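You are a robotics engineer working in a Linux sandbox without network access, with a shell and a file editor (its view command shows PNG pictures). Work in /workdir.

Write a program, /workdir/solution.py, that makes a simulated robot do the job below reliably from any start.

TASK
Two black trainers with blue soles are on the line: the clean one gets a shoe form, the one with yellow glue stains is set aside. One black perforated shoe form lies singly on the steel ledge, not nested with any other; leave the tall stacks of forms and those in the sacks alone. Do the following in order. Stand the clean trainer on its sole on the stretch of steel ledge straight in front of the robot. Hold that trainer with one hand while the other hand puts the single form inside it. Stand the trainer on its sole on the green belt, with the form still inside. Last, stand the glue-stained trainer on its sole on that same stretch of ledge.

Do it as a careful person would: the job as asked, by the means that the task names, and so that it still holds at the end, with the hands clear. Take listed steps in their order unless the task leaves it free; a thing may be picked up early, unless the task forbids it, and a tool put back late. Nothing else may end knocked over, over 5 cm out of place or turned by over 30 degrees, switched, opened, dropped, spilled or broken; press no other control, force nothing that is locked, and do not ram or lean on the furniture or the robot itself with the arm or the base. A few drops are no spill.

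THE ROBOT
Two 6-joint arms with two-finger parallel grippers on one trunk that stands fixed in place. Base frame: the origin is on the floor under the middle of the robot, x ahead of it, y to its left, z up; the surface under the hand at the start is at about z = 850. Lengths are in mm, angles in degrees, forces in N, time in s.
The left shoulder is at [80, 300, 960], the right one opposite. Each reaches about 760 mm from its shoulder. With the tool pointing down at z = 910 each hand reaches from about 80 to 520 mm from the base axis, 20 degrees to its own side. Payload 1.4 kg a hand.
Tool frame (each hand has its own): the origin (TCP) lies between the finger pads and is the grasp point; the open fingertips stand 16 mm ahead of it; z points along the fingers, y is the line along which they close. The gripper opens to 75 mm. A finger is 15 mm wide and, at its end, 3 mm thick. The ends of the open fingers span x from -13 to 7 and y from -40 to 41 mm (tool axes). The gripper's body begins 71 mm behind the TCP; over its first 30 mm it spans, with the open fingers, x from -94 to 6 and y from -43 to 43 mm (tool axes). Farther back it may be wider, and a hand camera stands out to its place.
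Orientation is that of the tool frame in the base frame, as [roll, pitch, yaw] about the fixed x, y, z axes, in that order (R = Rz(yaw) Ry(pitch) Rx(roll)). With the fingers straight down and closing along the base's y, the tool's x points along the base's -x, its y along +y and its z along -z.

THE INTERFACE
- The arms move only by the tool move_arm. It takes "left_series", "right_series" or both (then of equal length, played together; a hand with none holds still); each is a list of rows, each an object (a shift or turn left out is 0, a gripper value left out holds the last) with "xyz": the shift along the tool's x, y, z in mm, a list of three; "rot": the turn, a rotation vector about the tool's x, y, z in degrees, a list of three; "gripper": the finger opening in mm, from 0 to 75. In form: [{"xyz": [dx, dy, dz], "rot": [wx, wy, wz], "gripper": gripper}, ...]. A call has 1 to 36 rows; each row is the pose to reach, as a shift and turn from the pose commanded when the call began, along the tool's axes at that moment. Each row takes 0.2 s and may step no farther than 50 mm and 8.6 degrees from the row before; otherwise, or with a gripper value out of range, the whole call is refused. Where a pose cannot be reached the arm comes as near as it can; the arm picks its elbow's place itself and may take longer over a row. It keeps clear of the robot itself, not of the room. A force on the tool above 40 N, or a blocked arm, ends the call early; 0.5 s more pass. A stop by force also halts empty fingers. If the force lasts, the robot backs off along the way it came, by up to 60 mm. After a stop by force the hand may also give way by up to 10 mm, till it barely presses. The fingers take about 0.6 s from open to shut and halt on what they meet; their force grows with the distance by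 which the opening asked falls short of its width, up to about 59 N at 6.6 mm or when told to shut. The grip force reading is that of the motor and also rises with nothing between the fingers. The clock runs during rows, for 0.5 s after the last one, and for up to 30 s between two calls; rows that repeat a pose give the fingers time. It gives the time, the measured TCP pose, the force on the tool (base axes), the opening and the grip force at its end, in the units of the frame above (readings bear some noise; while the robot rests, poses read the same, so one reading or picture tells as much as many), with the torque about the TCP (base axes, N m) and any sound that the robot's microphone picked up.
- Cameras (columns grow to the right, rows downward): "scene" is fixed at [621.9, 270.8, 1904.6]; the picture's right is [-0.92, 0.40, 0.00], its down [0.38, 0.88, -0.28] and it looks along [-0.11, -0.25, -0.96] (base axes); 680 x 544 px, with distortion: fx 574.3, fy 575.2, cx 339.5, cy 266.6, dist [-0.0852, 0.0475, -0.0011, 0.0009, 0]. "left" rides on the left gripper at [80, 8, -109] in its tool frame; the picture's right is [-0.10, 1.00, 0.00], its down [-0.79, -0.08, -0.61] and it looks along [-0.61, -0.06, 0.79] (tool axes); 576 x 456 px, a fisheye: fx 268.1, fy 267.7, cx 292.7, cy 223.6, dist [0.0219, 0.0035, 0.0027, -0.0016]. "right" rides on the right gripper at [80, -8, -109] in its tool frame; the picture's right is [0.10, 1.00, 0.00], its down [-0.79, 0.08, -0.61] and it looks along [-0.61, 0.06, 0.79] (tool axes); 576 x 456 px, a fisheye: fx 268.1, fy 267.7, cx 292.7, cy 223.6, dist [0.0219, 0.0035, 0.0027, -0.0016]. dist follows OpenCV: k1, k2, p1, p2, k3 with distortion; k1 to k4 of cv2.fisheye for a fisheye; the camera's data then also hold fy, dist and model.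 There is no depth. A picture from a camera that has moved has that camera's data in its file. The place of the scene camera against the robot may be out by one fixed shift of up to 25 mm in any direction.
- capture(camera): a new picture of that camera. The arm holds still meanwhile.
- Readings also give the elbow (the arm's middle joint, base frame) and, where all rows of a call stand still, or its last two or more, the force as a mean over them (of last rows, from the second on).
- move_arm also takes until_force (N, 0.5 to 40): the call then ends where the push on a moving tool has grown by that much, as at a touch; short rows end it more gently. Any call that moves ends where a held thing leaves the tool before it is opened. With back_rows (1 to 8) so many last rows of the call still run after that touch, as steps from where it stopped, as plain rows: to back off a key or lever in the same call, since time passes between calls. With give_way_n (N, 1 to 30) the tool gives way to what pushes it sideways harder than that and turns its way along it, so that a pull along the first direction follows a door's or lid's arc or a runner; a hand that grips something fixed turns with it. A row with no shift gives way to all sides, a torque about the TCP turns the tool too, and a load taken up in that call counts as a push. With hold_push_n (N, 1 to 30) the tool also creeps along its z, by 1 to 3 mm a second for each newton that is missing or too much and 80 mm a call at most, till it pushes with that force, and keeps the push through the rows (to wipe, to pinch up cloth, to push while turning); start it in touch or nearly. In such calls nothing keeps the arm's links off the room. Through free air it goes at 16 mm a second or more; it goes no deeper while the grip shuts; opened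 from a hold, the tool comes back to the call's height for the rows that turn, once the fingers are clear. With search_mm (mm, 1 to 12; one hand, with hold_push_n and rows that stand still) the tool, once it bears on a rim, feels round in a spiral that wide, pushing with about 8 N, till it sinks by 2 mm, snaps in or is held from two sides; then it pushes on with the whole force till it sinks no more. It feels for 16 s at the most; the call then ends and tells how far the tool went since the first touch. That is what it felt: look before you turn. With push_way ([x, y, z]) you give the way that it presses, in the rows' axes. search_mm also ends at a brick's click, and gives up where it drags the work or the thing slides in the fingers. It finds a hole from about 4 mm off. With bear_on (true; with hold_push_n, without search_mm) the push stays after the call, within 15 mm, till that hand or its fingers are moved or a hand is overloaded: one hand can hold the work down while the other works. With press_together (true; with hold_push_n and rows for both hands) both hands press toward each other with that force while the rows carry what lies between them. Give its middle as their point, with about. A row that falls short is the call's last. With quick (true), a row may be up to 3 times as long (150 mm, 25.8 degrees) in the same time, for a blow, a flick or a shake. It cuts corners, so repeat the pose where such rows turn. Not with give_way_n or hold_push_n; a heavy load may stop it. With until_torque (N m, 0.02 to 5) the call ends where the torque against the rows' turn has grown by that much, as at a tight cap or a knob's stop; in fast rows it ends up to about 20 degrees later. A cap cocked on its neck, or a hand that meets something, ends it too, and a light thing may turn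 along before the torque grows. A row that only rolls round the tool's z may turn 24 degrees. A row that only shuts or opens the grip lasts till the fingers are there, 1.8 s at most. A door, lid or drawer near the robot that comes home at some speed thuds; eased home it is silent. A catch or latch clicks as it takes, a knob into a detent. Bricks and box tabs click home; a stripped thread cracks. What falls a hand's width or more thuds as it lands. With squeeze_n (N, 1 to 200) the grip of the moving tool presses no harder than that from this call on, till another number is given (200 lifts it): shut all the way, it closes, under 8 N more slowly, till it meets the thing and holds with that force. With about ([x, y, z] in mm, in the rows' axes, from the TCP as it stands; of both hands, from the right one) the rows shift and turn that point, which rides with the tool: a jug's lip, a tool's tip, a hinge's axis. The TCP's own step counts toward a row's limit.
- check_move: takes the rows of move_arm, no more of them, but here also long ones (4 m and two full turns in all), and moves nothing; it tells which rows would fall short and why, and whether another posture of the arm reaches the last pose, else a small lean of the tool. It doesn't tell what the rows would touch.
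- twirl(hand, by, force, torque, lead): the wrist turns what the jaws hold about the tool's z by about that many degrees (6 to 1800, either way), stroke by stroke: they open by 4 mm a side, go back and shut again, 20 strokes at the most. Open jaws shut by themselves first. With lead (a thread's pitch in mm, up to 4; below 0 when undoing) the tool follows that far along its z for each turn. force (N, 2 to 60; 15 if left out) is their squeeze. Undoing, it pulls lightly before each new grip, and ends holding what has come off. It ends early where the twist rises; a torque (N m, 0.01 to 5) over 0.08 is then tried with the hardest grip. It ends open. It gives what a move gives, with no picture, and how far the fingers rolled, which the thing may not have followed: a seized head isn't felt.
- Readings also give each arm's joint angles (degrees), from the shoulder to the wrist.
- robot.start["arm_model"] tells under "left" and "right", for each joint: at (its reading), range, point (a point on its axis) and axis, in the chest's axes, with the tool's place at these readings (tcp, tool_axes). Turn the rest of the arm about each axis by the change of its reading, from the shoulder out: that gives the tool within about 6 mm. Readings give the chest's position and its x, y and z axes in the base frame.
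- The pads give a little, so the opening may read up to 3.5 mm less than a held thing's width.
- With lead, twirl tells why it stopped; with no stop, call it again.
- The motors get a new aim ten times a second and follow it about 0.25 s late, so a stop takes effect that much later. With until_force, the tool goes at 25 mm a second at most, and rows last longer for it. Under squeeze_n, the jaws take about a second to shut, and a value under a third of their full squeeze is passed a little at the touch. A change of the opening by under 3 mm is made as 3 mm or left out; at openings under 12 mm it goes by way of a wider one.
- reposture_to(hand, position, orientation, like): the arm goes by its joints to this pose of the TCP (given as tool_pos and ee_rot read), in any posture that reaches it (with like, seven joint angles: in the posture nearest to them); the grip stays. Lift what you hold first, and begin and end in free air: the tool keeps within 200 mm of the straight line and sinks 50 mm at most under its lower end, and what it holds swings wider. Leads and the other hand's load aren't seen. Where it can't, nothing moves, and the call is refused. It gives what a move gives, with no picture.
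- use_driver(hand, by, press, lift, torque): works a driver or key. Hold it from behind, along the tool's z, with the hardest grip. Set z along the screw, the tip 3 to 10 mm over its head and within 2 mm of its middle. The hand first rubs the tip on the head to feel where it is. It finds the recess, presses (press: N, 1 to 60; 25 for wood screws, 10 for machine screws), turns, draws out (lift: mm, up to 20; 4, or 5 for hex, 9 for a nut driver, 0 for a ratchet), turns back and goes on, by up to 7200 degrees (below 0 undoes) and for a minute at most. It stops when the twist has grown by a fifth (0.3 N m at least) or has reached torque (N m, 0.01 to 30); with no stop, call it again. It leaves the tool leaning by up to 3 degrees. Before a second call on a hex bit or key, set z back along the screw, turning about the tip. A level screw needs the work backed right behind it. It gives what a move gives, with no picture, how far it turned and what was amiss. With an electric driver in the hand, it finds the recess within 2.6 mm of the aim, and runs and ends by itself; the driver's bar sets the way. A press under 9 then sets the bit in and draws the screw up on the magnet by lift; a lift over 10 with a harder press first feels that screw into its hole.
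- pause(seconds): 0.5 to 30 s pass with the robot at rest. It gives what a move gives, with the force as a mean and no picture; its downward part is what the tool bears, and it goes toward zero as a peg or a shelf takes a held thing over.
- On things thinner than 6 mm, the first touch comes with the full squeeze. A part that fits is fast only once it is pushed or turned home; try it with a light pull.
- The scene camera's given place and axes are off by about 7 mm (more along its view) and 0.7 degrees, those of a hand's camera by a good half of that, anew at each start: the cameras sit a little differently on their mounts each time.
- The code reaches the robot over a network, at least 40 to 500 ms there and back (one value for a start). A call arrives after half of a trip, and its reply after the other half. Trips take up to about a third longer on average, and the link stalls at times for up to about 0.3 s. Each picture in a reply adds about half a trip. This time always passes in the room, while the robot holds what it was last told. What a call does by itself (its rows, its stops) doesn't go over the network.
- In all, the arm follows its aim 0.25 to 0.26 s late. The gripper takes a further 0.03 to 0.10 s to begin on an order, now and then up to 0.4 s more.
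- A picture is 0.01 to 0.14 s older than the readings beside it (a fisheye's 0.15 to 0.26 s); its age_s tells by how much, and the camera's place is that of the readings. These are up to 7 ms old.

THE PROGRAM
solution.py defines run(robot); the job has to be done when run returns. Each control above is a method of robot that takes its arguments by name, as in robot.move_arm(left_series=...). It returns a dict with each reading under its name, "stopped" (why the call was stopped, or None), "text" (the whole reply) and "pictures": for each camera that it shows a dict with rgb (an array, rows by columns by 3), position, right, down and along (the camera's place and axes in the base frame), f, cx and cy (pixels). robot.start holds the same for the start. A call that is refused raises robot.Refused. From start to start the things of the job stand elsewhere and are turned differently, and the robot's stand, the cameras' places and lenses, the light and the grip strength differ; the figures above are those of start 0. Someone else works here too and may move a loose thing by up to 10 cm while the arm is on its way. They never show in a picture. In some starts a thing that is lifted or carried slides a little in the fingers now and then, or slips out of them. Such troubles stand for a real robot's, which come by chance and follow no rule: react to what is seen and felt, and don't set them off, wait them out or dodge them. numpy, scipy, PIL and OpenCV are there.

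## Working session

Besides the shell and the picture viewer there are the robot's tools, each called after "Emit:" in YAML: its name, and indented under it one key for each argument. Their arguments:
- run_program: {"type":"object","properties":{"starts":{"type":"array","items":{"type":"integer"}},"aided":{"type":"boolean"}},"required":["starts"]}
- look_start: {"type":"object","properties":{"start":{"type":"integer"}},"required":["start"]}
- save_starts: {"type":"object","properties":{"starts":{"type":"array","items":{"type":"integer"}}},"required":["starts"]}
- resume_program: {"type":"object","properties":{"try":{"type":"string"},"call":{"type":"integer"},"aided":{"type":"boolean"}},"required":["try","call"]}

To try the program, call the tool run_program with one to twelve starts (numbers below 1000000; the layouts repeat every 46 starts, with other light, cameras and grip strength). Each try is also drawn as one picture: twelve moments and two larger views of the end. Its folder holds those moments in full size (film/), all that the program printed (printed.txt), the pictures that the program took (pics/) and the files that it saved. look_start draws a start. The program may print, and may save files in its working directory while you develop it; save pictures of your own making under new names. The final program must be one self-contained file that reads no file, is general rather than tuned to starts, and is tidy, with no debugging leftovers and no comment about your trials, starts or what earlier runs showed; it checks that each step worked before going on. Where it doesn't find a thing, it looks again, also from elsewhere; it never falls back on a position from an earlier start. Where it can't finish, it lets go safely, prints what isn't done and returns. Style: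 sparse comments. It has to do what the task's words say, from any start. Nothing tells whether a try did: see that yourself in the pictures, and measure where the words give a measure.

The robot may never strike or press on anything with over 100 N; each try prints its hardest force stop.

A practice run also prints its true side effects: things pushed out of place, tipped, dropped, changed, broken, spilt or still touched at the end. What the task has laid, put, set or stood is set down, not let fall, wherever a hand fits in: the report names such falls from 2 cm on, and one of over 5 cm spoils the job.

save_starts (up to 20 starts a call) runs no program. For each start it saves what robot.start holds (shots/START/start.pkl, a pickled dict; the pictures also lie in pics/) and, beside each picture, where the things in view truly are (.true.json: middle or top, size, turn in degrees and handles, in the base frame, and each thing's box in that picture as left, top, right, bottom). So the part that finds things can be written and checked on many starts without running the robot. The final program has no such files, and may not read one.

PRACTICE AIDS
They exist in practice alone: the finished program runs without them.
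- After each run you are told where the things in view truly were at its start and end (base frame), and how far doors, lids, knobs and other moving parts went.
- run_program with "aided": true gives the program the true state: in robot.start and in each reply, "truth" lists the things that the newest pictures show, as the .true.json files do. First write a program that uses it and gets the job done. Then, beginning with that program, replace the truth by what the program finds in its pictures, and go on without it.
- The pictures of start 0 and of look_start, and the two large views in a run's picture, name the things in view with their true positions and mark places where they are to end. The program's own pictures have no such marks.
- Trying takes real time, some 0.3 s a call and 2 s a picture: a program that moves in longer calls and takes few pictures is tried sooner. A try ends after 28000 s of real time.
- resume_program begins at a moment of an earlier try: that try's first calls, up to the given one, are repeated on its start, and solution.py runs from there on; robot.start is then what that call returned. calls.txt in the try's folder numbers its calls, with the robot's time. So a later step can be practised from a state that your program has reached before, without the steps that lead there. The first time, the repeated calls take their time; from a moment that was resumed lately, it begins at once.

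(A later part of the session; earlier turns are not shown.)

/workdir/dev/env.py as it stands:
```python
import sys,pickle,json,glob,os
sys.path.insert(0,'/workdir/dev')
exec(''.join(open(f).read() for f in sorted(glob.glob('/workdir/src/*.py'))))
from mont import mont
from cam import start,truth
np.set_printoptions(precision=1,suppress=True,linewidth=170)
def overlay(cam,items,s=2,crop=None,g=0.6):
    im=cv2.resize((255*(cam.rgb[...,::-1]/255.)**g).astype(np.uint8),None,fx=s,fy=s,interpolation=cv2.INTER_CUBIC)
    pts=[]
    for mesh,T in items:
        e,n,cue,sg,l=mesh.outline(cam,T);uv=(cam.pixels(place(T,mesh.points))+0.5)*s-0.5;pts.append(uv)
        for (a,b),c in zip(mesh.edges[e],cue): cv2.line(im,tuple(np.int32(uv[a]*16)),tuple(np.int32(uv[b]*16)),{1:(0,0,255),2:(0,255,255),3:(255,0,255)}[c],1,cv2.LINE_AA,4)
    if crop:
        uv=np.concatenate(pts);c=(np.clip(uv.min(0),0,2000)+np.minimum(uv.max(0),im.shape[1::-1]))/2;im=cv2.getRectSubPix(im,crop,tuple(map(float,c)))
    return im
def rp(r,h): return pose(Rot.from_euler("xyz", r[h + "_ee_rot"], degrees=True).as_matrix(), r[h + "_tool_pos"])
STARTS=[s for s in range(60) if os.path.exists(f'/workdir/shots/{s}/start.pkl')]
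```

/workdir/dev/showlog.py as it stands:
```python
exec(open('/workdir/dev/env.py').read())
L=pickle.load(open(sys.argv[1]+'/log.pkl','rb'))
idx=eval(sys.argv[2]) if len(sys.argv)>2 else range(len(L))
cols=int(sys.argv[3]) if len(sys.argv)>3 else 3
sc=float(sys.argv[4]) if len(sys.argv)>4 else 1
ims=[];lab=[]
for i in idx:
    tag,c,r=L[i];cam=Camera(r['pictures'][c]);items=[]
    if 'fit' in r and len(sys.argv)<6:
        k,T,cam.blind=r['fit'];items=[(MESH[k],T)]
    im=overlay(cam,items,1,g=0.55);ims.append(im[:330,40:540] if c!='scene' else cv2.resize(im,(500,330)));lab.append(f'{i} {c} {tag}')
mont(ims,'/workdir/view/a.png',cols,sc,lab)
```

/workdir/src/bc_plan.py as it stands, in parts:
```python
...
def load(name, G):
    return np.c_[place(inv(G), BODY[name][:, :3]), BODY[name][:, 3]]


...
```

Emit:
run_program:
  starts: [17,0,7,14,25,2]
  aided: true

```text
start 17: the program ran to its end; ended at 830 s after 392 calls; force stops 0; side effects: none; picture: runs/021_start17/film.png
truly, at the start (base frame, mm): trainer middle [744.0, 167.0, 903.0], turned -61.0 degrees; steel ledge top [430.0, 50.0, 850.0], turned -90.0 degrees; shoe form middle [505.0, -12.0, 869.0], turned 1.0 degrees; glue-stained trainer middle [755.0, -152.0, 903.0], turned 12.0 degrees; shoe form middle [436.0, 396.0, 884.0], turned -78.0 degrees; shoe form middle [436.0, 396.0, 892.0], turned -78.0 degrees; shoe form middle [436.0, 396.0, 877.0], turned -78.0 degrees; shoe form middle [436.0, 396.0, 899.0], turned -78.0 degrees; shoe form middle [436.0, 396.0, 869.0], turned -78.0 degrees; shoe form middle [436.0, 396.0, 906.0], turned -78.0 degrees; shoe form middle [436.0, 396.0, 914.0], turned -78.0 degrees; shoe form middle [436.0, 396.0, 921.0], turned -78.0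 degrees; shoe form middle [436.0, 396.0, 929.0], turned -78.0 degrees; shoe form middle [436.0, 396.0, 936.0], turned -78.0 degrees; shoe form middle [427.0, -345.0, 884.0], turned -100.0 degrees; shoe form middle [427.0, -345.0, 892.0], turned -100.0 degrees
truly, at the end (base frame, mm): trainer middle [383.0, 83.0, 905.0], turned 1.0 degrees; shoe form middle [386.0, 38.0, 932.0], turned -6.0 degrees; green belt top [840.0, 200.0, 848.0], turned -90.0 degrees; glue-stained trainer middle [755.0, -152.0, 903.0], turned 12.0 degrees; shoe form middle [427.0, -345.0, 1040.0], turned -100.0 degrees; shoe form middle [427.0, -345.0, 1048.0], turned -100.0 degrees; shoe form middle [427.0, -345.0, 1033.0], turned -100.0 degrees; shoe form middle [427.0, -345.0, 1055.0], turned -100.0 degrees; shoe form middle [426.0, -345.0, 1025.0], turned -100.0 degrees; shoe form middle [427.0, -345.0, 1063.0], turned -100.0 degrees; shoe form middle [426.0, -345.0, 1018.0], turned -100.0 degrees; shoe form middle [426.0, -345.0, 1010.0], turned -100.0 degrees; shoe form middle [427.0, -345.0, 1003.0], turned -100.0 degrees; shoe form middle [427.0, -345.0, 995.0], turned -100.0 degrees; shoe form middle [427.0, -345.0, 988.0], turned -100.0 degrees; shoe form middle [427.0, -345.0, 980.0], turned -100.0 degrees
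truly, parts that move: shoe tongue turns from -62 (shut) to 60 (open) degrees: -19.7 at the start, -54.8 to 24.4 on the way, -41.6 at the end; lacing dial turns from 0 (shut) to 180 (open) degrees: 0 at the start, 0 to 0 on the way, 0 at the end; lacing dial turns from 0 (shut) to 180 (open) degrees: 0 at the start, 0 to 0 on the way, 0 at the end; lacing dial turns from 0 (shut) to 180 (open) degrees: 0 at the start, 0 to 0 on the way, 0 at the end; lacing dial turns from 0 (shut) to 180 (open) degrees: 0 at the start, 0 to 0 on the way, 0 at the end; lacing dial turns from 0 (shut) to 180 (open) degrees: 0 at the start, 0 to 0 on the way, 0 at the end; lacing dial turns from 0 (shut) to 180 (open) degrees: 0 at the start, 0 to 0 on the way, 0 at the end; lacing dial turns from 0 (shut) to 180 (open) degrees: 0 at the start, 0 to 0 on the way, 0 at the end
Setback: the form is not where it was
Setback: the left arm stopped: out of reach
Setback: did not find: form
Setback: did not find: form
Setback: did not find: form
Setback: did not find: form
Setback: did not find: form
Setback: did not find: form
Setback: did not find: form
Setback: did not find: form
Setback: did not find: form
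Setback: did not find: form
Setback: did not find: form
Setback: did not find: form
Not done: stand the clean trainer on the ledge and put the form in
Not done: stand the clean trainer on the belt
Not done: stand the stained trainer on the ledge
real s 1482 calls 392 {'move_arm': 959, 'reposture_to': 5, 'pause': 143, 'capture': 236}

start 0: the program ran to its end; ended at 614 s after 453 calls; force stops 0; side effects: none; picture: runs/021_start0/film.png
truly, at the start (base frame, mm): trainer middle [801.0, 183.0, 903.0], turned 110.0 degrees; steel ledge top [430.0, 50.0, 850.0], turned -90.0 degrees; shoe form middle [478.0, 0.0, 869.0], turned -123.0 degrees; green belt top [840.0, 200.0, 848.0], turned -90.0 degrees; glue-stained trainer middle [809.0, -122.0, 903.0], turned 170.0 degrees; shoe form middle [436.0, 396.0, 884.0], turned -78.0 degrees; shoe form middle [436.0, 396.0, 892.0], turned -78.0 degrees; shoe form middle [436.0, 396.0, 877.0], turned -78.0 degrees; shoe form middle [436.0, 396.0, 899.0], turned -78.0 degrees; shoe form middle [436.0, 396.0, 869.0], turned -78.0 degrees; shoe form middle [436.0, 396.0, 906.0], turned -78.0 degrees; shoe form middle [436.0, 396.0, 914.0], turned -78.0 degrees; shoe form middle [436.0, 396.0, 921.0], turned -78.0 degrees; shoe form middle [436.0, 396.0, 929.0], turned -78.0 degrees; shoe form middle [436.0, 396.0, 936.0], turned -78.0 degrees; shoe form middle [427.0, -345.0, 884.0], turned -100.0 degrees
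truly, at the end (base frame, mm): trainer middle [666.0, 85.0, 903.0], turned 10.0 degrees; steel ledge top [430.0, 50.0, 850.0], turned -90.0 degrees; shoe form middle [679.0, 53.0, 908.0], turned -7.0 degrees; green belt top [840.0, 200.0, 848.0], turned -90.0 degrees; glue-stained trainer middle [439.0, -15.0, 905.0], turned 169.0 degrees; shoe form middle [427.0, -345.0, 1040.0], turned -100.0 degrees; shoe form middle [427.0, -345.0, 1048.0], turned -100.0 degrees; shoe form middle [427.0, -345.0, 1033.0], turned -100.0 degrees; shoe form middle [427.0, -345.0, 1055.0], turned -100.0 degrees; shoe form middle [426.0, -345.0, 1025.0], turned -100.0 degrees; shoe form middle [427.0, -345.0, 1063.0], turned -100.0 degrees; shoe form middle [426.0, -345.0, 1018.0], turned -100.0 degrees; shoe form middle [426.0, -345.0, 1010.0], turned -100.0 degrees; shoe form middle [427.0, -345.0, 1003.0], turned -100.0 degrees; shoe form middle [427.0, -345.0, 995.0], turned -100.0 degrees; shoe form middle [427.0, -345.0, 988.0], turned -100.0 degrees
truly, parts that move: lacing dial turns from 0 (shut) to 180 (open) degrees: 0 at the start, 0 to 19.1 on the way, 10.5 at the end; shoe tongue turns from -62 (shut) to 60 (open) degrees: -19.7 at the start, -60.2 to 17.3 on the way, -19.2 at the end; shoe tongue turns from -62 (shut) to 60 (open) degrees: -19.2 at the start, -19.2 to -19.2 on the way, -19.2 at the end; shoe tongue turns from -62 (shut) to 60 (open) degrees: -35.3 at the start, -35.3 to -35.3 on the way, -35.3 at the end; shoe tongue turns from -62 (shut) to 60 (open) degrees: -19.1 at the start, -19.1 to -19.1 on the way, -19.1 at the end; shoe tongue turns from -62 (shut) to 60 (open) degrees: -19.1 at the start, -19.1 to -19.1 on the way, -19.1 at the end; lacing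 dial turns from 0 (shut) to 180 (open) degrees: 10.5 at the start, 10.5 to 10.5 on the way, 10.5 at the end; lacing dial turns from 0 (shut) to 180 (open) degrees: 19.1 at the start, 19.1 to 19.1 on the way, 19.1 at the end
Setback: the left arm stopped: stopped in row 1 (left hand): the held thing left the tool; the commanded pose is now the measured one
Setback: the right arm stopped: stopped in row 4 (right hand): the held thing left the tool; the commanded pose is now the measured one
Setback: the stained is not where it was
Setback: the stained is not where it was
real s 1207 calls 453 {'move_arm': 963, 'reposture_to': 5, 'pause': 118, 'capture': 76}

start 7: the program ran to its end; ended at 529 s after 362 calls; force stops 0; side effects: stack a was pushed out of place; picture: runs/021_start7/film.png
truly, at the start (base frame, mm): trainer middle [731.0, 77.0, 903.0], turned -125.0 degrees; steel ledge top [430.0, -100.0, 850.0], turned -90.0 degrees; shoe form middle [455.0, -68.0, 869.0], turned -61.0 degrees; glue-stained trainer middle [773.0, -252.0, 903.0], turned 12.0 degrees; shoe form middle [436.0, 246.0, 884.0], turned -78.0 degrees; shoe form middle [436.0, 246.0, 892.0], turned -78.0 degrees; shoe form middle [436.0, 246.0, 877.0], turned -78.0 degrees; shoe form middle [436.0, 246.0, 899.0], turned -78.0 degrees; shoe form middle [436.0, 246.0, 869.0], turned -78.0 degrees; shoe form middle [436.0, 246.0, 906.0], turned -78.0 degrees; shoe form middle [436.0, 246.0, 914.0], turned -78.0 degrees; shoe form middle [436.0, 246.0, 921.0], turned -78.0 degrees; shoe form middle [436.0, 246.0, 929.0], turned -78.0 degrees; shoe form middle [436.0, 246.0, 936.0], turned -78.0 degrees; shoe form middle [436.0, 246.0, 944.0], turned -78.0 degrees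; shoe form middle [436.0, 246.0, 951.0], turned -78.0 degrees
truly, at the end (base frame, mm): trainer middle [776.0, 19.0, 903.0], turned -96.0 degrees; steel ledge top [430.0, -100.0, 850.0], turned -90.0 degrees; shoe form middle [739.0, 30.0, 906.0], turned -79.0 degrees; green belt top [840.0, 50.0, 848.0], turned -90.0 degrees; glue-stained trainer middle [426.0, -48.0, 905.0], turned 159.0 degrees; shoe form middle [474.0, 232.0, 1025.0], turned -25.0 degrees; shoe form middle [474.0, 233.0, 1018.0], turned -25.0 degrees; shoe form middle [474.0, 232.0, 1032.0], turned -25.0 degrees; shoe form middle [474.0, 233.0, 1010.0], turned -25.0 degrees; shoe form middle [474.0, 232.0, 1040.0], turned -25.0 degrees; shoe form middle [474.0, 233.0, 1003.0], turned -25.0 degrees; shoe form middle [474.0, 232.0, 1047.0], turned -25.0 degrees; shoe form middle [474.0, 232.0, 995.0], turned -25.0 degrees; shoe form middle [474.0, 232.0, 1055.0], turned -25.0 degrees; shoe form middle [474.0, 233.0, 988.0], turned -25.0 degrees; shoe form middle [474.0, 232.0, 1062.0], turned -25.0 degrees
truly, parts that move: shoe tongue turns from -62 (shut) to 60 (open) degrees: -19.7 at the start, -62 to 25.1 on the way, -17.9 at the end; lacing dial turns from 0 (shut) to 180 (open) degrees: 0 at the start, 0 to 45.9 on the way, 45.6 at the end; shoe tongue turns from -62 (shut) to 60 (open) degrees: -21.4 at the start, -21.4 to -16.6 on the way, -19.6 at the end; shoe tongue turns from -62 (shut) to 60 (open) degrees: -39.3 at the start, -39.3 to -39.3 on the way, -39.3 at the end; lacing dial turns from 0 (shut) to 180 (open) degrees: 0 at the start, 0 to 0 on the way, 0 at the end; lacing dial turns from 0 (shut) to 180 (open) degrees: 0 at the start, 0 to 0 on the way, 0 at the end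; lacing dial turns from 0 (shut) to 180 (open) degrees: 0 at the start, 0 to 0 on the way, 0 at the end; shoe tongue turns from -62 (shut) to 60 (open) degrees: -15.8 at the start, -15.8 to -15.8 on the way, -15.8 at the end
Setback: the stained is not where it was
real s 1050 calls 362 {'move_arm': 850, 'reposture_to': 2, 'pause': 94, 'capture': 72}

start 14: the program ran to its end; ended at 488 s after 339 calls; force stops 0; side effects: none; picture: runs/021_start14/film.png
truly, at the start (base frame, mm): trainer middle [831.0, 294.0, 903.0], turned 136.0 degrees; steel ledge top [430.0, 250.0, 850.0], turned -90.0 degrees; shoe form middle [484.0, 163.0, 869.0], turned 140.0 degrees; green belt top [840.0, 400.0, 848.0], turned -90.0 degrees; glue-stained trainer middle [737.0, -47.0, 903.0], turned -31.0 degrees; shoe form middle [487.0, -257.0, 884.0], turned -104.0 degrees; shoe form middle [487.0, -257.0, 892.0], turned -104.0 degrees; shoe form middle [487.0, -257.0, 877.0], turned -104.0 degrees; shoe form middle [487.0, -257.0, 899.0], turned -104.0 degrees; shoe form middle [487.0, -257.0, 869.0], turned -104.0 degrees; shoe form middle [487.0, -257.0, 906.0], turned -104.0 degrees; shoe form middle [487.0, -257.0, 914.0], turned -104.0 degrees; shoe form middle [487.0, -257.0, 921.0], turned -104.0 degrees; shoe form middle [487.0, -257.0, 929.0], turned -104.0 degrees; shoe form middle [487.0, -257.0, 936.0], turned -104.0 degrees; shoe form middle [487.0, -257.0, 944.0], turned -104.0 degrees
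truly, at the end (base frame, mm): trainer middle [729.0, 362.0, 903.0], turned -59.0 degrees; steel ledge top [430.0, 250.0, 850.0], turned -90.0 degrees; shoe form middle [702.0, 346.0, 889.0], turned -57.0 degrees; green belt top [840.0, 400.0, 848.0], turned -90.0 degrees; glue-stained trainer middle [437.0, 165.0, 905.0], turned -149.0 degrees; shoe form middle [427.0, -145.0, 1033.0], turned -100.0 degrees; shoe form middle [427.0, -145.0, 1040.0], turned -100.0 degrees; shoe form middle [426.0, -145.0, 1025.0], turned -100.0 degrees; shoe form middle [427.0, -145.0, 1048.0], turned -100.0 degrees; shoe form middle [426.0, -145.0, 1018.0], turned -100.0 degrees; shoe form middle [427.0, -145.0, 1055.0], turned -100.0 degrees; shoe form middle [426.0, -145.0, 1010.0], turned -100.0 degrees; shoe form middle [427.0, -145.0, 1063.0], turned -100.0 degrees; shoe form middle [427.0, -145.0, 1003.0], turned -100.0 degrees; shoe form middle [427.0, -145.0, 995.0], turned -100.0 degrees; shoe form middle [427.0, -145.0, 988.0], turned -100.0 degrees
truly, parts that move: lacing dial turns from 0 (shut) to 180 (open) degrees: 0 at the start, 0 to 2.2 on the way, 0 at the end; shoe tongue turns from -62 (shut) to 60 (open) degrees: -19.7 at the start, -22 to 56 on the way, -12.9 at the end
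real s 921 calls 339 {'move_arm': 736, 'reposture_to': 2, 'pause': 91, 'capture': 63}

start 25: the program ran to its end; ended at 824 s after 582 calls; force stops 0; side effects: none; picture: runs/021_start25/film.png
truly, at the start (base frame, mm): trainer middle [751.0, 34.0, 903.0], turned -150.0 degrees; steel ledge top [480.0, -100.0, 850.0], turned -90.0 degrees; shoe form middle [397.0, -48.0, 869.0], turned -29.0 degrees; green belt top [890.0, 50.0, 848.0], turned -90.0 degrees; glue-stained trainer middle [827.0, -209.0, 903.0], turned -93.0 degrees; shoe form middle [486.0, 246.0, 884.0], turned -78.0 degrees; shoe form middle [486.0, 246.0, 892.0], turned -78.0 degrees; shoe form middle [486.0, 246.0, 877.0], turned -78.0 degrees; shoe form middle [486.0, 246.0, 899.0], turned -78.0 degrees; shoe form middle [486.0, 246.0, 869.0], turned -78.0 degrees; shoe form middle [486.0, 246.0, 906.0], turned -78.0 degrees; shoe form middle [486.0, 246.0, 914.0], turned -78.0 degrees; shoe form middle [486.0, 246.0, 921.0], turned -78.0 degrees; shoe form middle [486.0, 246.0, 929.0], turned -78.0 degrees; shoe form middle [486.0, 246.0, 936.0], turned -78.0 degrees; shoe form middle [486.0, 246.0, 944.0], turned -78.0 degrees
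truly, at the end (base frame, mm): trainer middle [777.0, 11.0, 903.0], turned -109.0 degrees; steel ledge top [480.0, -100.0, 850.0], turned -90.0 degrees; shoe form middle [745.0, 22.0, 889.0], turned -110.0 degrees; green belt top [890.0, 50.0, 848.0], turned -90.0 degrees; glue-stained trainer middle [497.0, -42.0, 905.0], turned -15.0 degrees; shoe form middle [485.0, 246.0, 1033.0], turned -77.0 degrees; shoe form middle [485.0, 246.0, 1040.0], turned -77.0 degrees; shoe form middle [485.0, 246.0, 1025.0], turned -77.0 degrees; shoe form middle [485.0, 246.0, 1047.0], turned -77.0 degrees; shoe form middle [485.0, 246.0, 1018.0], turned -77.0 degrees; shoe form middle [485.0, 246.0, 1055.0], turned -77.0 degrees; shoe form middle [485.0, 246.0, 1010.0], turned -77.0 degrees; shoe form middle [485.0, 246.0, 1062.0], turned -77.0 degrees; shoe form middle [485.0, 246.0, 1003.0], turned -77.0 degrees; shoe form middle [485.0, 246.0, 1070.0], turned -77.0 degrees; shoe form middle [485.0, 246.0, 995.0], turned -77.0 degrees
truly, parts that move: shoe tongue turns from -62 (shut) to 60 (open) degrees: -19.7 at the start, -48.1 to 58.1 on the way, -19.4 at the end; lacing dial turns from 0 (shut) to 180 (open) degrees: 0 at the start, 0 to 61.7 on the way, 0 at the end; shoe tongue turns from -62 (shut) to 60 (open) degrees: -13.1 at the start, -13.1 to -12.7 on the way, -12.7 at the end; shoe tongue turns from -62 (shut) to 60 (open) degrees: -21.4 at the start, -21.4 to -21.4 on the way, -21.4 at the end; shoe tongue turns from -62 (shut) to 60 (open) degrees: -12 at the start, -12 to -11.9 on the way, -11.9 at the end; shoe tongue turns from -62 (shut) to 60 (open) degrees: -11.8 at the start, -11.8 to -11.8 on the way, -11.8 at the end; shoe tongue turns from -62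 (shut) to 60 (open) degrees: -11.8 at the start, -11.8 to -11.8 on the way, -11.8 at the end; shoe tongue turns from -62 (shut) to 60 (open) degrees: -13 at the start, -13 to -13 on the way, -13 at the end
Setback: could not lift the tongue
Setback: could not lift the tongue
real s 1736 calls 582 {'move_arm': 1369, 'reposture_to': 2, 'pause': 207, 'capture': 118}

start 2: the program ran to its end; ended at 119 s after 64 calls; force stops 0; side effects: none; picture: runs/021_start2/film.png
truly, at the start (base frame, mm): trainer middle [813.0, 119.0, 903.0], turned 150.0 degrees; steel ledge top [430.0, -50.0, 850.0], turned -90.0 degrees; shoe form middle [370.0, -28.0, 869.0], turned -45.0 degrees; glue-stained trainer middle [713.0, -185.0, 903.0], turned 42.0 degrees; shoe form middle [436.0, 296.0, 884.0], turned -78.0 degrees; shoe form middle [436.0, 296.0, 892.0], turned -78.0 degrees; shoe form middle [436.0, 296.0, 877.0], turned -78.0 degrees; shoe form middle [436.0, 296.0, 899.0], turned -78.0 degrees; shoe form middle [436.0, 296.0, 869.0], turned -78.0 degrees; shoe form middle [436.0, 296.0, 906.0], turned -78.0 degrees; shoe form middle [436.0, 296.0, 914.0], turned -78.0 degrees; shoe form middle [436.0, 296.0, 921.0], turned -78.0 degrees; shoe form middle [436.0, 296.0, 929.0], turned -78.0 degrees; shoe form middle [436.0, 296.0, 936.0], turned -78.0 degrees; shoe form middle [436.0, 296.0, 944.0], turned -78.0 degrees; shoe form middle [436.0, 296.0, 951.0], turned -78.0 degrees
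truly, at the end (base frame, mm): trainer middle [813.0, 119.0, 903.0], turned 150.0 degrees; steel ledge top [430.0, -50.0, 850.0], turned -90.0 degrees; shoe form middle [498.0, -215.0, 869.0], turned -2.0 degrees; glue-stained trainer middle [713.0, -185.0, 903.0], turned 42.0 degrees; shoe form middle [435.0, 296.0, 1033.0], turned -77.0 degrees; shoe form middle [435.0, 296.0, 1040.0], turned -77.0 degrees; shoe form middle [435.0, 296.0, 1025.0], turned -77.0 degrees; shoe form middle [435.0, 296.0, 1047.0], turned -77.0 degrees; shoe form middle [435.0, 296.0, 1018.0], turned -77.0 degrees; shoe form middle [435.0, 296.0, 1055.0], turned -77.0 degrees; shoe form middle [435.0, 296.0, 1010.0], turned -77.0 degrees; shoe form middle [435.0, 296.0, 1062.0], turned -77.0 degrees; shoe form middle [435.0, 296.0, 1003.0], turned -77.0 degrees; shoe form middle [435.0, 296.0, 1070.0], turned -77.0 degrees; shoe form middle [435.0, 296.0, 995.0], turned -77.0 degrees; shoe form middle [435.0, 296.0, 1077.0], turned -77.0 degrees
Setback: found no way to move the clean
Setback: found no way to move the clean
Setback: found no way to move the clean
Setback: found no way to move the clean
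Setback: found no way to move the clean
Setback: found no way to move the clean
Setback: found no way to move the clean
Setback: found no way to move the clean
Setback: found no way to move the clean
Setback: found no way to move the clean
Setback: found no way to move the clean
Setback: found no way to move the clean
Not done: stand the clean trainer on the ledge and put the form in
Not done: stand the clean trainer on the belt
Not done: stand the stained trainer on the ledge
real s 176 calls 64 {'move_arm': 62, 'reposture_to': 2, 'pause': 6, 'capture': 60}
```

```bash
cd /workdir
dev/lg 021_start17 FILL | head -48; echo; dev/lg 021_start0 FILL | grep -v "look#.*form" | head -90
```

```text
 344 174 FILL left form-0/80 tab0/24
 360 178 look#34 clean 0.58 [-0.6 -3.9 -0.8 -0.2 -4 5.7 -0 ] tcp [-181.7 -2.6 113.8] lead [1 2 1]
 364 181 look#35 clean 0.63 [-0.2 -4.2 -0.7 -0.2 -0.8 -1.1 -0.2] tcp [-152 0.2 108.7] lead [2 2 -0]
 369 185 look#36 clean 0.55 [-0.6 -4 -1.4 0.7 -0.7 -1.7 0.5] tcp [-130.3 -0.7 102.7] lead [-2 -1 -6]
 372 187 taken r lead [-1 -1 -6] F [-0 -1 2] gap 13.9
 383 191 TRUE clean 387 78 905 h90 t0 z850 | form in 113 -118 19 h-90 t0 z850
 383 191 look#37 form 0.93 [0.3 0.1 -0.2 -3.4 -2.9 19.3 0.2] tcp [-2.7 4 70.6] lead [-0 0 -2]
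 390 196 look#38 form 0.83 [1.4 0.3 0.1 -3.4 0.6 4.6 -0.2] tcp [-17.6 1.8 43.3] lead [1 2 2]
 396 201 look#39 form 0.80 [2.3 0.8 0.3 -2.9 -0 0.5 -0.1] tcp [-22.2 -0.1 38.3] lead [1 -0 3]
 401 205 look#40 form 0.89 [2.2 0.7 0.4 -3.8 0.7 0.4 -0.1] tcp [-21.2 -0.6 18.6] lead [-1 1 -1]
 405 207 taken l lead [-1 0 -1] F [3 -1 0] gap 66.3
 408 210 TRUE form in 113 -116 51 h-90 t1 z881
 408 210 inhand 0.89 [0.8 -2 -0.1 -0.1 -0.9 3.7] [-21.5 -0.3 19.3]
 425 213 SNAP lift_tongue
 426 215 TRUE form in -19 -2 174 h92 t35 z971
 426 215 inhand 0.95 [1.3 -4.1 -0.3 -1.5 0 -0.1] [-18.6 0.1 20.8]
 426 215 look#42 clean 0.74 [0.8 0.6 1.2 -3.5 -2.6 -8 -0.9] tcp [-34.6 -5.2 185.5] lead [-1 -0 5]
 431 218 TRUE clean 386 78 905 h90 t0 z850 | form in -64 0 165 h90 t52 z954
 431 218 inhand 0.78 [0.3 -0.1 -0.2 0.1 0 0.2] [-18.7 0.1 20.6]
 431 218 look#43 clean 0.80 [0.7 -0.2 1.1 -6.1 3.5 -1.7 0.2] tcp [-71.8 1.8 181.6] lead [-1 0 5]
 438 223 TRUE form in -65 0 118 h91 t52 z907
 438 223 inhand 0.66 [-0.3 4.2 1.6 0.6 0.8 -2.8] [-21 -0.3 22 ]
 438 223 look#44 clean 0.64 [0.9 0.3 0.8 -7.6 -0.9 -1.8 0.2] tcp [-71.7 0.4 133 ] lead [3 0 2]
 445 228 TRUE form in -58 -3 102 h90 t47 z893
 445 228 inhand 0.53 [1 -0.3 -0.6 -1 0 -0.1] [-21 -0.3 22 ]
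 445 228 look#45 clean 0.76 [0.7 0.5 1.1 -7.1 -1.1 -1.4 -0.3] tcp [-65.8 -2.3 115.5] lead [3 0 -5]
 451 231 TRUE form in -57 -5 128 h88 t29 z929 | c.ngue 24.4
 451 231 label 662
 451 231 SNAP insert
 457 234 under l lead [-5 21 -11] F [3 -4 3] gap 65.8
 457 235 TRUE clean 382 83 906 h91 t1 z850 | form in -22 -3 87 h87 t65 z870 | c.ngue -54.8
 461 237 SETBACK the left arm stopped: out of reach
 461 237 letgo l lead [0 0 0] F [0 -0 -0] gap 75.0
 467 241 letgo r lead [-0 -5 -6] F [-1 1 2] gap 13.8
 484 249 TRUE clean 383 83 905 h91 t0 z850 | form in -45 -2 82 h84 t49 z871
 484 249 OVERVIEW
 507 260 SETBACK did not find: form
 507 260 world clean 385,66,89 | stained 762,-154,102 | form 507,191,-91
 507 261 OVERVIEW
 535 272 SETBACK did not find: form
 535 272 world clean 385,66,89 | stained 762,-154,102 | form 507,191,-91
 535 273 OVERVIEW
 566 284 SETBACK did not find: form
 566 284 world clean 385,66,89 | stained 762,-154,102 | form 507,191,-91
 566 285 OVERVIEW
 594 296 SETBACK did not find: form
 594 296 world clean 385,66,89 | stained 762,-154,102 | form 507,191,-91
 594 297 OVERVIEW

 227 172 FILL left form-0/80 tab0/24
 238 176 look#31 clean 0.61 [0.9 -3.9 0 2.5 -2.2 4.4 -0.3] tcp [-181.3 -3.6 118.7] lead [-0 3 -1]
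 240 179 look#32 clean 0.63 [1 -4 0.3 2 0.1 -1.1 -0.2] tcp [-150.3 1.8 108.5] lead [2 2 -3]
 244 183 look#33 clean 0.76 [2 -3.7 0.2 1.5 0.3 0 0 ] tcp [-132.7 1.1 98.9] lead [0 2 -3]
 246 185 taken r lead [0 2 -3] F [1 -0 1] gap 13.9
 252 189 TRUE clean 377 74 905 h87 t0 z850 | form in 121 -114 19 h-90 t0 z850
 265 204 taken l lead [-1 2 -8] F [-0 0 3] gap 66.1
 268 207 TRUE form in 121 -110 43 h-89 t1 z873
 268 207 inhand 0.95 [-1.2 -0.5 0.6 0 -1.5 0.3] [-22.2 0.3 19.3]
 281 210 SNAP lift_tongue
 282 212 TRUE form in -31 -5 182 h89 t38 z975
 282 212 inhand 0.90 [0.2 1.9 1.3 0 -0.7 0.4] [-22.8 1.6 18.1]
 282 212 look#39 clean 0.93 [-0.7 -5.5 -0.8 4.1 -2.8 -2 0.4] tcp [-42.1 -3.4 193.6] lead [-2 1 5]
 286 216 TRUE form in -70 1 170 h90 t47 z960
 286 216 inhand 0.76 [0.8 -6.8 -1.6 -0.8 0.7 -1.8] [-19.5 0.6 22.3]
 286 216 look#40 clean 0.84 [-1.5 -6.2 -0.7 5.8 1.3 2.1 0.1] tcp [-81.1 3.4 187 ] lead [-3 -1 3]
 290 219 TRUE form in -65 4 119 h92 t51 z907
 290 219 inhand 0.71 [0.4 3.8 -0 0.2 0.2 -1.7] [-21.3 0.6 22.7]
 290 219 look#41 clean 0.65 [-1.8 -6.3 -0.9 3.3 1.2 -3.4 0.2] tcp [-71.5 4.5 134.5] lead [-1 0 4]
 294 224 TRUE form in -60 -0 102 h92 t48 z891
 294 224 inhand 0.53 [-0.5 2.3 1.3 -0.5 0.8 -2.1] [-21.3 0.6 22.7]
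 294 224 look#42 clean 0.72 [-0.7 -6.5 -0.8 4.7 -0.2 8.3 -0.1] tcp [-75.5 0.6 117.6] lead [-0 1 -5]
 299 227 TRUE form in -58 1 125 h89 t33 z923 | c.ngue 17.3
 299 227 label 656
 299 227 SNAP insert
 303 230 under l lead [-0 19 -18] F [4 -4 7] gap 65.5
 303 231 TRUE clean 376 78 906 h88 t1 z850 | form in -10 1 88 h90 t73 z872 | c.ngue -60.2
 310 237 TRUE clean 377 77 905 h87 t0 z850 | form in -45 -1 85 h83 t44 z876 | c.ngue -49.7
 310 237 look#45 clean 0.61 [-1.3 -5.3 -1.3 3.6 -3.9 -0.2 0.2] tcp [-45.1 -3 138.2] lead [0 -12 -5]
 315 242 TRUE clean 377 75 906 h87 t0 z850 | form in -48 -4 83 h80 t42 z873
 315 242 look#46 clean 0.61 [-1.3 -5.5 -1.1 6.8 0 -2.2 -0.1] tcp [-50.3 -3.4 134.2] lead [-15 -31 -48]
 319 244 down l lead [-17 -32 -12] F [-2 11 2] gap 0.0
 319 245 TRUE clean 377 73 906 h87 t1 z849 | form in -47 -3 84 h81 t41 z874
 322 246 ahead l lead [-24 -2 -37] F [1 4 13] gap 0.0
 322 247 TRUE form in -47 -3 81 h79 t47 z867 | c.ngue -41.3
 328 253 TRUE clean 377 73 906 h88 t1 z849 | form in -48 -3 84 h79 t42 z873 | c.ngue -47.8
 328 253 look#49 clean 0.67 [-1.3 -5.9 -1.2 6.4 -1.6 -2.1 0 ] tcp [-36.9 -19.2 107.5] lead [-32 -38 -27]
 332 255 down l lead [-32 -39 -9] F [-1 13 1] gap 0.0
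 332 256 TRUE clean 376 72 906 h88 t1 z849 | form in -50 -4 84 h74 t45 z871 | c.ngue -36.3
 335 257 ahead l lead [-29 -2 -40] F [2 4 14] gap 0.0
 335 258 TRUE form in -52 -5 82 h65 t49 z865 | c.ngue -34.1
 339 262 TRUE clean 375 72 906 h88 t1 z849 | form in -62 3 93 h34 t41 z885 | c.ngue -21.7
 339 262 look#52 clean 0.58 [-1.2 -5.8 -1.7 3.7 0.8 1 0.4] tcp [-48.6 2.9 127.3] lead [-11 -3 -1]
 340 263 letgo r lead [0 4 -3] F [-1 -2 1] gap 13.9
 353 270 TRUE clean 378 70 905 h85 t0 z850 | form in -59 1 83 h23 t52 z871
 353 270 world clean 380,71,86 | stained 815,-118,-100
 353 270 SNAP move
 353 270 MOVE clean right wall0/45 457,135,30 3.0
 363 274 TRUE clean 376 71 905 h86 t0 z850 | form in -49 -0 84 h23 t56 z867 | c.ngue -23.6
 363 274 look#54 clean 0.70 [1.1 -2.9 1.7 1.8 -4.3 0.4 -1.4] tcp [-80.6 19.8 130 ] lead [-11 4 -9]
 367 279 TRUE clean 374 72 907 h86 t2 z850 | form in -28 -2 85 h30 t72 z861 | c.ngue -43.4
 367 279 look#55 clean 0.65 [0.9 -1.4 1.5 1.9 -4.9 0.1 -0.1] tcp [-51.9 9.8 117.6] lead [-34 -9 -28]
 371 284 TRUE clean 372 72 908 h86 t4 z849 | form in -26 -1 87 h29 t72 z862
 371 284 look#56 clean 0.64 [1 0.3 1.3 0.9 -4.4 1.1 -0 ] tcp [-50.5 9.6 117.5] lead [-35 -4 -29]
 373 285 STOPPED stopped in row 4 (right hand): the held thing left the tool; the commanded pose is now the measured one
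 374 286 SETBACK the right arm stopped: stopped in row 4 (right hand): the held thing left the tool; the commanded pose is now the measured one
 374 286 taken r lead [-0 1 0] F [2 1 1] gap 33.8
 374 286 letgo r lead [-0 1 0] F [2 1 1] gap 33.8
 381 292 TRUE clean 375 72 905 h86 t0 z850 | form in -33 -7 60 h69 t131 z845
 381 292 world clean 378,73,87 | stained 815,-118,-100
 381 292 SNAP move
 381 292 MOVE clean left dial-155/25 657,75,90 3.5
 389 296 TRUE c.ngue -37.1
 389 296 look#58 clean 0.64 [3.1 -2.3 0.8 7.1 -6.2 -0.2 -0.1] tcp [99.4 18 119.7] lead [-1 -0 -1]
 392 299 look#59 clean 0.49 [2.6 -4.2 0.9 7.7 2.8 1.7 -0.1] tcp [61.7 9.4 104.4] lead [-2 -1 -3]
 396 304 look#60 clean 0.45 [2.4 -4.9 0.9 8.3 2.1 1.2 -0.1] tcp [46.4 1.3 88.4] lead [-7 5 -15]
 400 309 look#61 clean 0.48 [3 -5 -0.4 7.5 1.4 0.7 0.8] tcp [51.3 2.2 87.6] lead [-5 7 -16]
 403 311 taken l lead [-6 6 -17] F [0 0 5] gap 25.1
 410 314 followed l lead [6 6 0] F [-4 1 -0] gap 24.3
 410 315 TRUE clean 651 63 905 h95 t3 z847 | form in -33 -7 63 h78 t131 z846 | c.dial 15.1
 413 318 letgo l lead [-1 -4 13] F [6 -0 -2] gap 23.9
 424 324 TRUE clean 666 85 903 h100 t0 z848 | form in -34 -7 60 h83 t131 z843
 424 324 world clean 670,89,101 | stained 815,-118,-100
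 424 324 SNAP move
 424 324 MOVE stained right dial105/11 577,-165,-120 4.8
 435 328 TRUE s.dial 0 | s.ngue -21.4
 435 328 look#64 stained 0.73 [-3.4 -0.8 1.7 4.5 -0.4 -2.2 -1.1] tcp [62.7 -66.9 119.6] lead [3 -3 -3]
 439 332 look#65 stained 0.61 [-4.9 -0.4 0.6 5.8 1.2 -5.3 1 ] tcp [49.5 -24.6 104.2] lead [0 -3 -6]
 443 337 look#66 stained 0.43 [-4.9 -0.9 1 4.6 0.6 2.5 -0.3] tcp [52.9 -6.2 84.8] lead [-1 1 -10]
 446 339 taken r lead [-0 -3 -9] F [-8 -1 0] gap 25.8
 455 343 followed r lead [-1 -2 3] F [6 2 -2] gap 25.6
 455 344 TRUE stained 572 -163 905 h-120 t1 z847
 459 348 letgo r lead [1 -1 -2] F [0 2 3] gap 25.6
 467 353 TRUE stained 569 -163 905 h-120 t1 z847
 467 353 world clean 670,89,101 | stained 574,-162,-120
 467 353 SNAP move
 467 353 MOVE stained right wall180/53 437,15,-105 1.2
 476 357 TRUE s.ngue -18.4
 476 357 SETBACK the stained is not where it was
 476 357 look#69 stained 0.31 [-0.9 -3.3 -2.4 0.4 -11.3 3.7 1.9] tcp [-26 -23 122.9] lead [-0 3 -3]
```

```bash
cd /workdir; dev/lg 021_start14 "SNAP lift" | head -40 | cut -c1-150; echo; dev/lg 021_start25 "SNAP lift" | grep -v "look#.*form" | grep -v inhand | head -100 | cut -c1-130 | grep "TRUE\|label\|SETB\|down\|ahead\|under\|FILL"
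```

```text
 233 160 SNAP lift_tongue
 234 162 TRUE form in -7 -17 179 h91 t35 z976
 234 162 inhand 0.81 [-0.2 -7.7 0.5 4.5 0.2 1 ] [-26.2 0.2 21.5]
 234 162 look#29 clean 0.68 [1 0.8 0.1 1.7 2.7 -5.1 -0 ] tcp [-35.8 -15.1 195.1] lead [-2 -1 3]
 240 167 TRUE form in -53 -7 168 h90 t55 z955
 240 167 inhand 0.64 [-0.7 -0.6 -0.5 -1.3 0 1.5] [-24.6 -0.3 20.2]
 240 167 look#30 clean 0.62 [1.4 0.7 0.3 2.1 -1.1 -2.4 -0.2] tcp [-71.9 -3.4 190.1] lead [1 0 -1]
 245 171 TRUE form in -55 -5 118 h90 t55 z905
 245 171 inhand 0.54 [0.4 2.6 1.8 -1.2 0.5 -1.7] [-24.6 -0.3 20.2]
 245 171 look#31 clean 0.71 [0 1.6 0.4 0.6 -2.4 -1.1 -0.3] tcp [-74.5 -3.9 138.7] lead [-1 -2 -3]
 250 176 TRUE form in -50 -1 97 h89 t53 z885
 250 176 inhand 0.43 [-1.5 2 2.5 1.2 1.2 -1.9] [-24.6 -0.3 20.2]
 250 176 look#32 clean 0.63 [-0.6 1.7 -0 0.8 -0.4 -0.3 0.3] tcp [-68.6 0.4 118 ] lead [1 2 -1]
 255 179 TRUE clean 380 278 905 h88 t0 z850 | form in -39 -1 118 h90 t35 z916 | c.ngue 33.3
 255 179 label 1134
 255 179 SNAP insert
 260 182 under l lead [-0 5 -4] F [-0 -3 2] gap 63.8
 260 183 TRUE form in 1 -2 84 h89 t44 z876 | c.ngue 56
 267 189 TRUE form in -31 -1 42 h94 t0 z872 | c.ngue -13
 267 189 look#35 clean 0.59 [-0.4 1.3 0.5 -0.1 2.4 -3.4 -0.3] tcp [-50.1 1.2 125.6] lead [0 0 1]
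 271 193 TRUE clean 381 278 905 h88 t0 z850 | form in -31 -0 42 h94 t0 z872
 271 193 look#36 clean 0.50 [-0.5 1.6 0.6 -1 -0.2 -2.4 -0.1] tcp [-64.9 -0.2 92.3] lead [-0 -0 -4]
 273 194 down l lead [-1 -0 -10] F [5 3 8] gap 0.0
 273 195 TRUE clean 380 278 905 h88 t0 z850 | form in -31 -1 42 h94 t0 z872
 275 196 ahead l lead [-3 16 -14] F [-1 -4 5] gap 0.0
 275 197 TRUE clean 381 278 905 h88 t0 z850 | form in -30 -1 42 h94 t0 z872
 282 203 TRUE form in -29 -0 42 h94 t0 z872
 282 203 look#39 clean 0.48 [-0.7 1.4 0.5 -1 -0.3 -0.4 0.1] tcp [-62.3 -1.9 92.5] lead [-0 0 -2]
 284 204 down l lead [-2 1 -15] F [2 2 10] gap 0.0
 286 206 ahead l lead [-1 22 -21] F [0 -3 9] gap 0.0
 286 207 TRUE form in -29 -1 42 h94 t0 z872
 291 211 TRUE form in -28 0 42 h94 t0 z872
 291 211 look#42 clean 0.64 [-0.6 1.3 0.7 0.5 0.5 3.6 -0.1] tcp [-47.1 -1.1 140.6] lead [1 1 2]
 292 212 letgo r lead [-1 2 3] F [-0 -0 0] gap 14.0
 311 219 TRUE form in -28 0 41 h94 t0 z872
 311 219 world clean 388,277,89 | stained 746,-49,58
 311 219 SNAP move
 311 219 MOVE clean right wall0/45 444,215,45 3.4
 323 223 look#44 clean 0.85 [0.2 2.4 -0.3 -7.6 -8.7 9.5 -0.5] tcp [-88.6 24.9 116.4] lead [-2 2 -5]
 326 226 look#45 clean 0.88 [0.1 1.8 0 -8.5 0.4 0 -0.2] tcp [-51.7 38.8 100.5] lead [-1 1 -5]

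 252 174 TRUE form in -6 0 179 h-90 t39 z974
 257 178 TRUE form in -46 -4 165 h-85 t54 z953
 262 183 TRUE clean 436 -150 905 h-89 t0 z850 | form in -51 -0 117 h-88 t50 z907 | c.ngue -26.3
 266 187 TRUE form in -46 1 100 h-88 t50 z889 | c.ngue -45.6
 270 190 TRUE form in -40 -0 123 h-88 t34 z921 | c.ngue -21.8
 275 194 TRUE form in -51 2 168 h-88 t53 z956
 280 199 TRUE form in -55 -0 120 h-90 t51 z909
 284 203 TRUE form in -47 2 99 h-89 t50 z889 | c.ngue -44.3
 290 206 TRUE form in -37 1 126 h-89 t32 z926 | c.ngue -21.8
 295 211 TRUE clean 437 -150 905 h-89 t0 z850 | form in -56 1 168 h-89 t51 z957
 300 215 TRUE form in -58 -1 120 h-89 t50 z909
 303 219 TRUE form in -46 -1 99 h-90 t49 z889 | c.ngue -45
 308 222 TRUE form in -43 5 129 h-90 t34 z927 | c.ngue -21.8
 311 223 SETBACK could not lift the tongue
 311 223 label 0
 349 241 TRUE form 536 -307 869 h75 t0 z850
 349 241 FILL right form-0/80 tab0/24
 376 258 TRUE clean 437 -150 905 h-88 t0 z850
 387 269 TRUE form 536 -307 891 h76 t1 z871
 402 274 TRUE form in -12 14 183 h-90 t42 z975
 407 279 TRUE form in -58 0 168 h-89 t56 z954
 412 284 TRUE form in -55 -1 126 h-90 t50 z916
 417 289 TRUE form in -55 -1 104 h-90 t44 z896 | c.ngue -36.4
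 422 292 TRUE form in -47 -1 128 h-90 t27 z931 | c.ngue -21.8
 428 298 TRUE form in -58 -2 175 h-91 t46 z966
 432 301 TRUE form in -59 -3 121 h-92 t52 z909
 436 305 TRUE form in -54 -0 103 h-92 t46 z893 | c.ngue -37.3
 442 308 TRUE form in -46 1 132 h-90 t25 z936 | c.ngue -21.8
 448 314 TRUE form in -59 -1 174 h-91 t43 z966
 453 318 TRUE form in -60 -3 119 h-91 t53 z908
 457 322 TRUE form in -57 -0 105 h-91 t43 z897 | c.ngue -34.4
 462 325 TRUE form in -42 -2 120 h-90 t29 z921 | c.ngue -21.8
 465 326 SETBACK could not lift the tongue
 465 326 label 129
 504 344 TRUE form 538 -305 869 h76 t0 z850
 504 344 FILL right form180/90 tab0/24
 533 363 TRUE clean 437 -150 905 h-87 t0 z850
 546 376 TRUE form 535 -304 899 h76 t1 z879
 562 381 TRUE clean 438 -151 905 h-86 t0 z850 | form in -7 -2 178 h-88 t39 z973
 565 384 TRUE form in -48 -3 164 h-83 t53 z952
 570 388 TRUE form in -52 -1 121 h-86 t53 z909
 574 393 TRUE form in -44 -1 98 h-85 t51 z887 | c.ngue -47
 579 396 TRUE form in -40 2 126 h-85 t33 z925 | c.ngue -21.8
 584 400 TRUE form in -52 1 168 h-86 t52 z957
 589 404 TRUE form in -54 -0 122 h-86 t52 z911
 593 408 TRUE form in -49 -1 97 h-85 t51 z886 | c.ngue -28.6
 598 411 TRUE clean 437 -153 905 h-87 t0 z850 | form in -46 -3 121 h-85 t57 z906 | c.ngue -14.2
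 605 417 TRUE form in -55 -1 158 h-87 t74 z942
 610 422 TRUE form in -54 -2 110 h-88 t59 z896
 613 425 TRUE form in -49 -0 96 h-89 t56 z883
```

```bash
cd /workdir; dev/lg 021_start7 | grep -v "SNAP\|inhand\|look#.*form" | cut -c1-150 | sed -n '1,200p' | grep -n "" | sed -n '1,125p' | grep "MOVE\|dial\|SETB\|FILL\|label\|under\|world\|survey\|taken"; python - <<'E'
import pickle
L=pickle.load(open('/workdir/runs/021_start7/log.pkl','rb'));last=None
for i,(tag,c,r) in enumerate(L):
    st=[(x['centre'][:2],x['yaw']) for x in r.get('truth') or [] if x['name']=='shoe form' and x['centre'][1]>200]
    if st and st[0]!=last and (last is None or abs(st[0][1]-last[1])>2): print(i,tag,c,st[0]);last=st[0]
E
```

```text
3: 26 17 survey ledge 435.0 -455.0 200.0 [430.0, -100.0] [100 85 91 96 50 84 100 94 92] [0.0, np.float64(0.95)]
4: 26 17 world form 457,-64,30 | clean 733,85,-34 | stained 779,-245,102
5: 26 17 MOVE form right form0/80 495,-305,90 1.9
6: 48 32 taken r lead [-3 0 0] F [5 3 1] gap 68.3
11: 71 46 world form 497,-304,88 | clean 733,85,-34 | stained 779,-245,102
12: 71 46 MOVE clean right tab78/4 635,25,-30 5.8
13: 82 50 TRUE c.ngue -19.7 | c.dial 0
17: 90 58 taken r lead [-3 6 -11] F [-5 -5 2] gap 11.9
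22: 108 71 world form 497,-304,88 | clean 628,22,-39 | stained 779,-245,102
23: 108 71 MOVE clean left wall0/45 375,-155,-90 1.4
27: 133 86 taken l lead [3 1 9] F [0 -0 1] gap 4.8
32: 154 100 world form 497,-304,88 | clean 393,-150,-88 | stained 779,-245,102
33: 154 100 FILL right form180/90 tab0/24
38: 180 118 taken l lead [1 -2 -0] F [-2 1 0] gap 13.6
41: 197 133 taken r lead [-1 0 -1] F [1 -1 0] gap 66.3
52: 231 154 label 899
53: 236 157 under r lead [5 -22 -11] F [-2 5 1] gap 65.6
73: 294 196 world clean 399,-149,-90 | stained 779,-245,102
74: 294 196 MOVE clean left wall0/45 455,-155,-30 5.8
81: 315 210 taken l lead [1 -0 4] F [3 -3 0] gap 4.8
86: 337 225 world clean 487,-134,-26 | stained 779,-245,102
87: 337 225 MOVE clean left tab0/22 755,25,0 2.6
92: 356 238 taken l lead [1 -1 -2] F [-2 2 1] gap 13.6
97: 381 252 world clean 779,27,-5 | stained 779,-245,102
98: 381 252 MOVE stained right dial-105/16 575,-305,120 3.8
99: 390 256 TRUE s.dial 0 | s.ngue -21.4
106: 408 272 taken r lead [-2 -1 -14] F [-2 -0 1] gap 23.8
108: 414 276 TRUE stained 598 -274 905 h164 t0 z849 | s.dial 45.6
111: 427 287 world clean 779,26,-5 | stained 598,-273,165
112: 427 287 MOVE stained right wall180/53 435,-35,-105 1.4
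113: 437 291 SETBACK the stained is not where it was
115: 437 291 taken r lead [1 1 -3] F [-7 -0 -2] gap 33.7
116: 442 293 world clean 779,27,-5 | stained 598,-273,165
117: 442 293 MOVE stained right dial175/25 575,-275,165 2.7
121: 463 309 taken r lead [-6 -0 -14] F [-0 -0 4] gap 23.5
0  left ([434.0, 246.0], -77.0)
18 clean 0.62 left ([474.0, 233.0], -25.0)
```

```bash
cd /workdir; ls runs/021_start7 runs/021_start7/film; sed -n '1,17p;70,76p' runs/021_start7/calls.txt | cut -c1-150; grep -n "^23[5-8]" runs/021_start17/calls.txt | cut -c1-300; dev/lg 021_start0 | grep -B9 -A3 "row 1 (left" | head -16 | cut -c1-170; python dev/showlog.py runs/021_start0 "[69,64,65,66]" 4 0.8; cp view/a.png view/b.png; python dev/showlog.py runs/021_start7 "[0,1,2,18]" 4 0.8; python -c "
import cv2,numpy as np
cv2.imwrite('view/a.png',np.vstack([cv2.imread('view/b.png'),cv2.imread('view/a.png')]))"
```

```text
runs/021_start7:
calls.txt
film
film.png
log.pkl
log.txt
pics
printed.txt
snaps.pkl
solution.py
state.pkl

runs/021_start7/film:
00_0s.png
01_34s.png
02_55s.png
03_90s.png
04_127s.png
05_173s.png
06_219s.png
07_294s.png
08_381s.png
09_465s.png
10_503s.png
11_529s.png
1 1.3 s move_arm
2 2.4 s reposture_to
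3 5.3 s move_arm
4 6.6 s move_arm
5 7.7 s reposture_to
6 10.6 s move_arm
7 13.1 s move_arm
8 14.4 s move_arm
9 16.5 s move_arm
10 17.8 s move_arm
11 19.0 s pause
12 19.2 s capture
13 20.6 s pause
14 20.8 s capture
15 23.4 s move_arm
16 26.0 s move_arm
17 26.2 s capture
70 108.0 s move_arm
71 108.2 s capture
72 119.0 s move_arm
73 120.1 s move_arm
74 121.3 s pause
75 121.5 s capture
76 122.8 s move_arm
235:235 457.8 s capture
236:236 459.9 s move_arm
237:237 461.2 s reposture_to
238:238 462.4 s move_arm
 11 6 OVERVIEW
 24 17 survey ledge 437.0 -315.0 375.0 [430.0, 50.0] [100 91 89 100 99 95 98 93 94] [np.float64(0.95), np.float64(0.95)]
 24 17 world form 482,2,-32 | clean 804,187,-159 | stained 815,-118,-100
 24 17 SNAP move
 24 17 MOVE form left form0/65 497,195,-90 2.3
 35 21 look#3 form 1.00 [0.9 -1.3 -0.2 7.8 -8 7 0.1] tcp [-8.7 -2.6 82.8] lead [2 -2 -3]
 39 26 look#4 form 0.82 [0.7 -1.2 -1.4 6.8 -0.1 3.1 0.7] tcp [-17.2 -3.2 33.1] lead [1 -2 3]
 41 29 look#5 form 0.92 [1.4 -0.8 -0.4 7.9 3.7 -1.5 -0.7] tcp [-19.8 -3.3 40.8] lead [1 -0 2]
 45 33 look#6 form 0.71 [1.4 -1.1 -1.7 8.2 -2.1 1.5 0.9] tcp [-15.1 -0.3 20.5] lead [-0 -0 -2]
 48 34 STOPPED stopped in row 1 (left hand): the held thing left the tool; the commanded pose is now the measured one
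 49 35 SETBACK the left arm stopped: stopped in row 1 (left hand): the held thing left the tool; the commanded pose is now the measured one
 49 35 taken l lead [0 0 0] F [-2 1 -1] gap 4.4
 49 35 letgo l lead [0 0 0] F [-2 1 -1] gap 4.4
 59 42 TRUE form 531 -33 869 h-22 t0 z850
```

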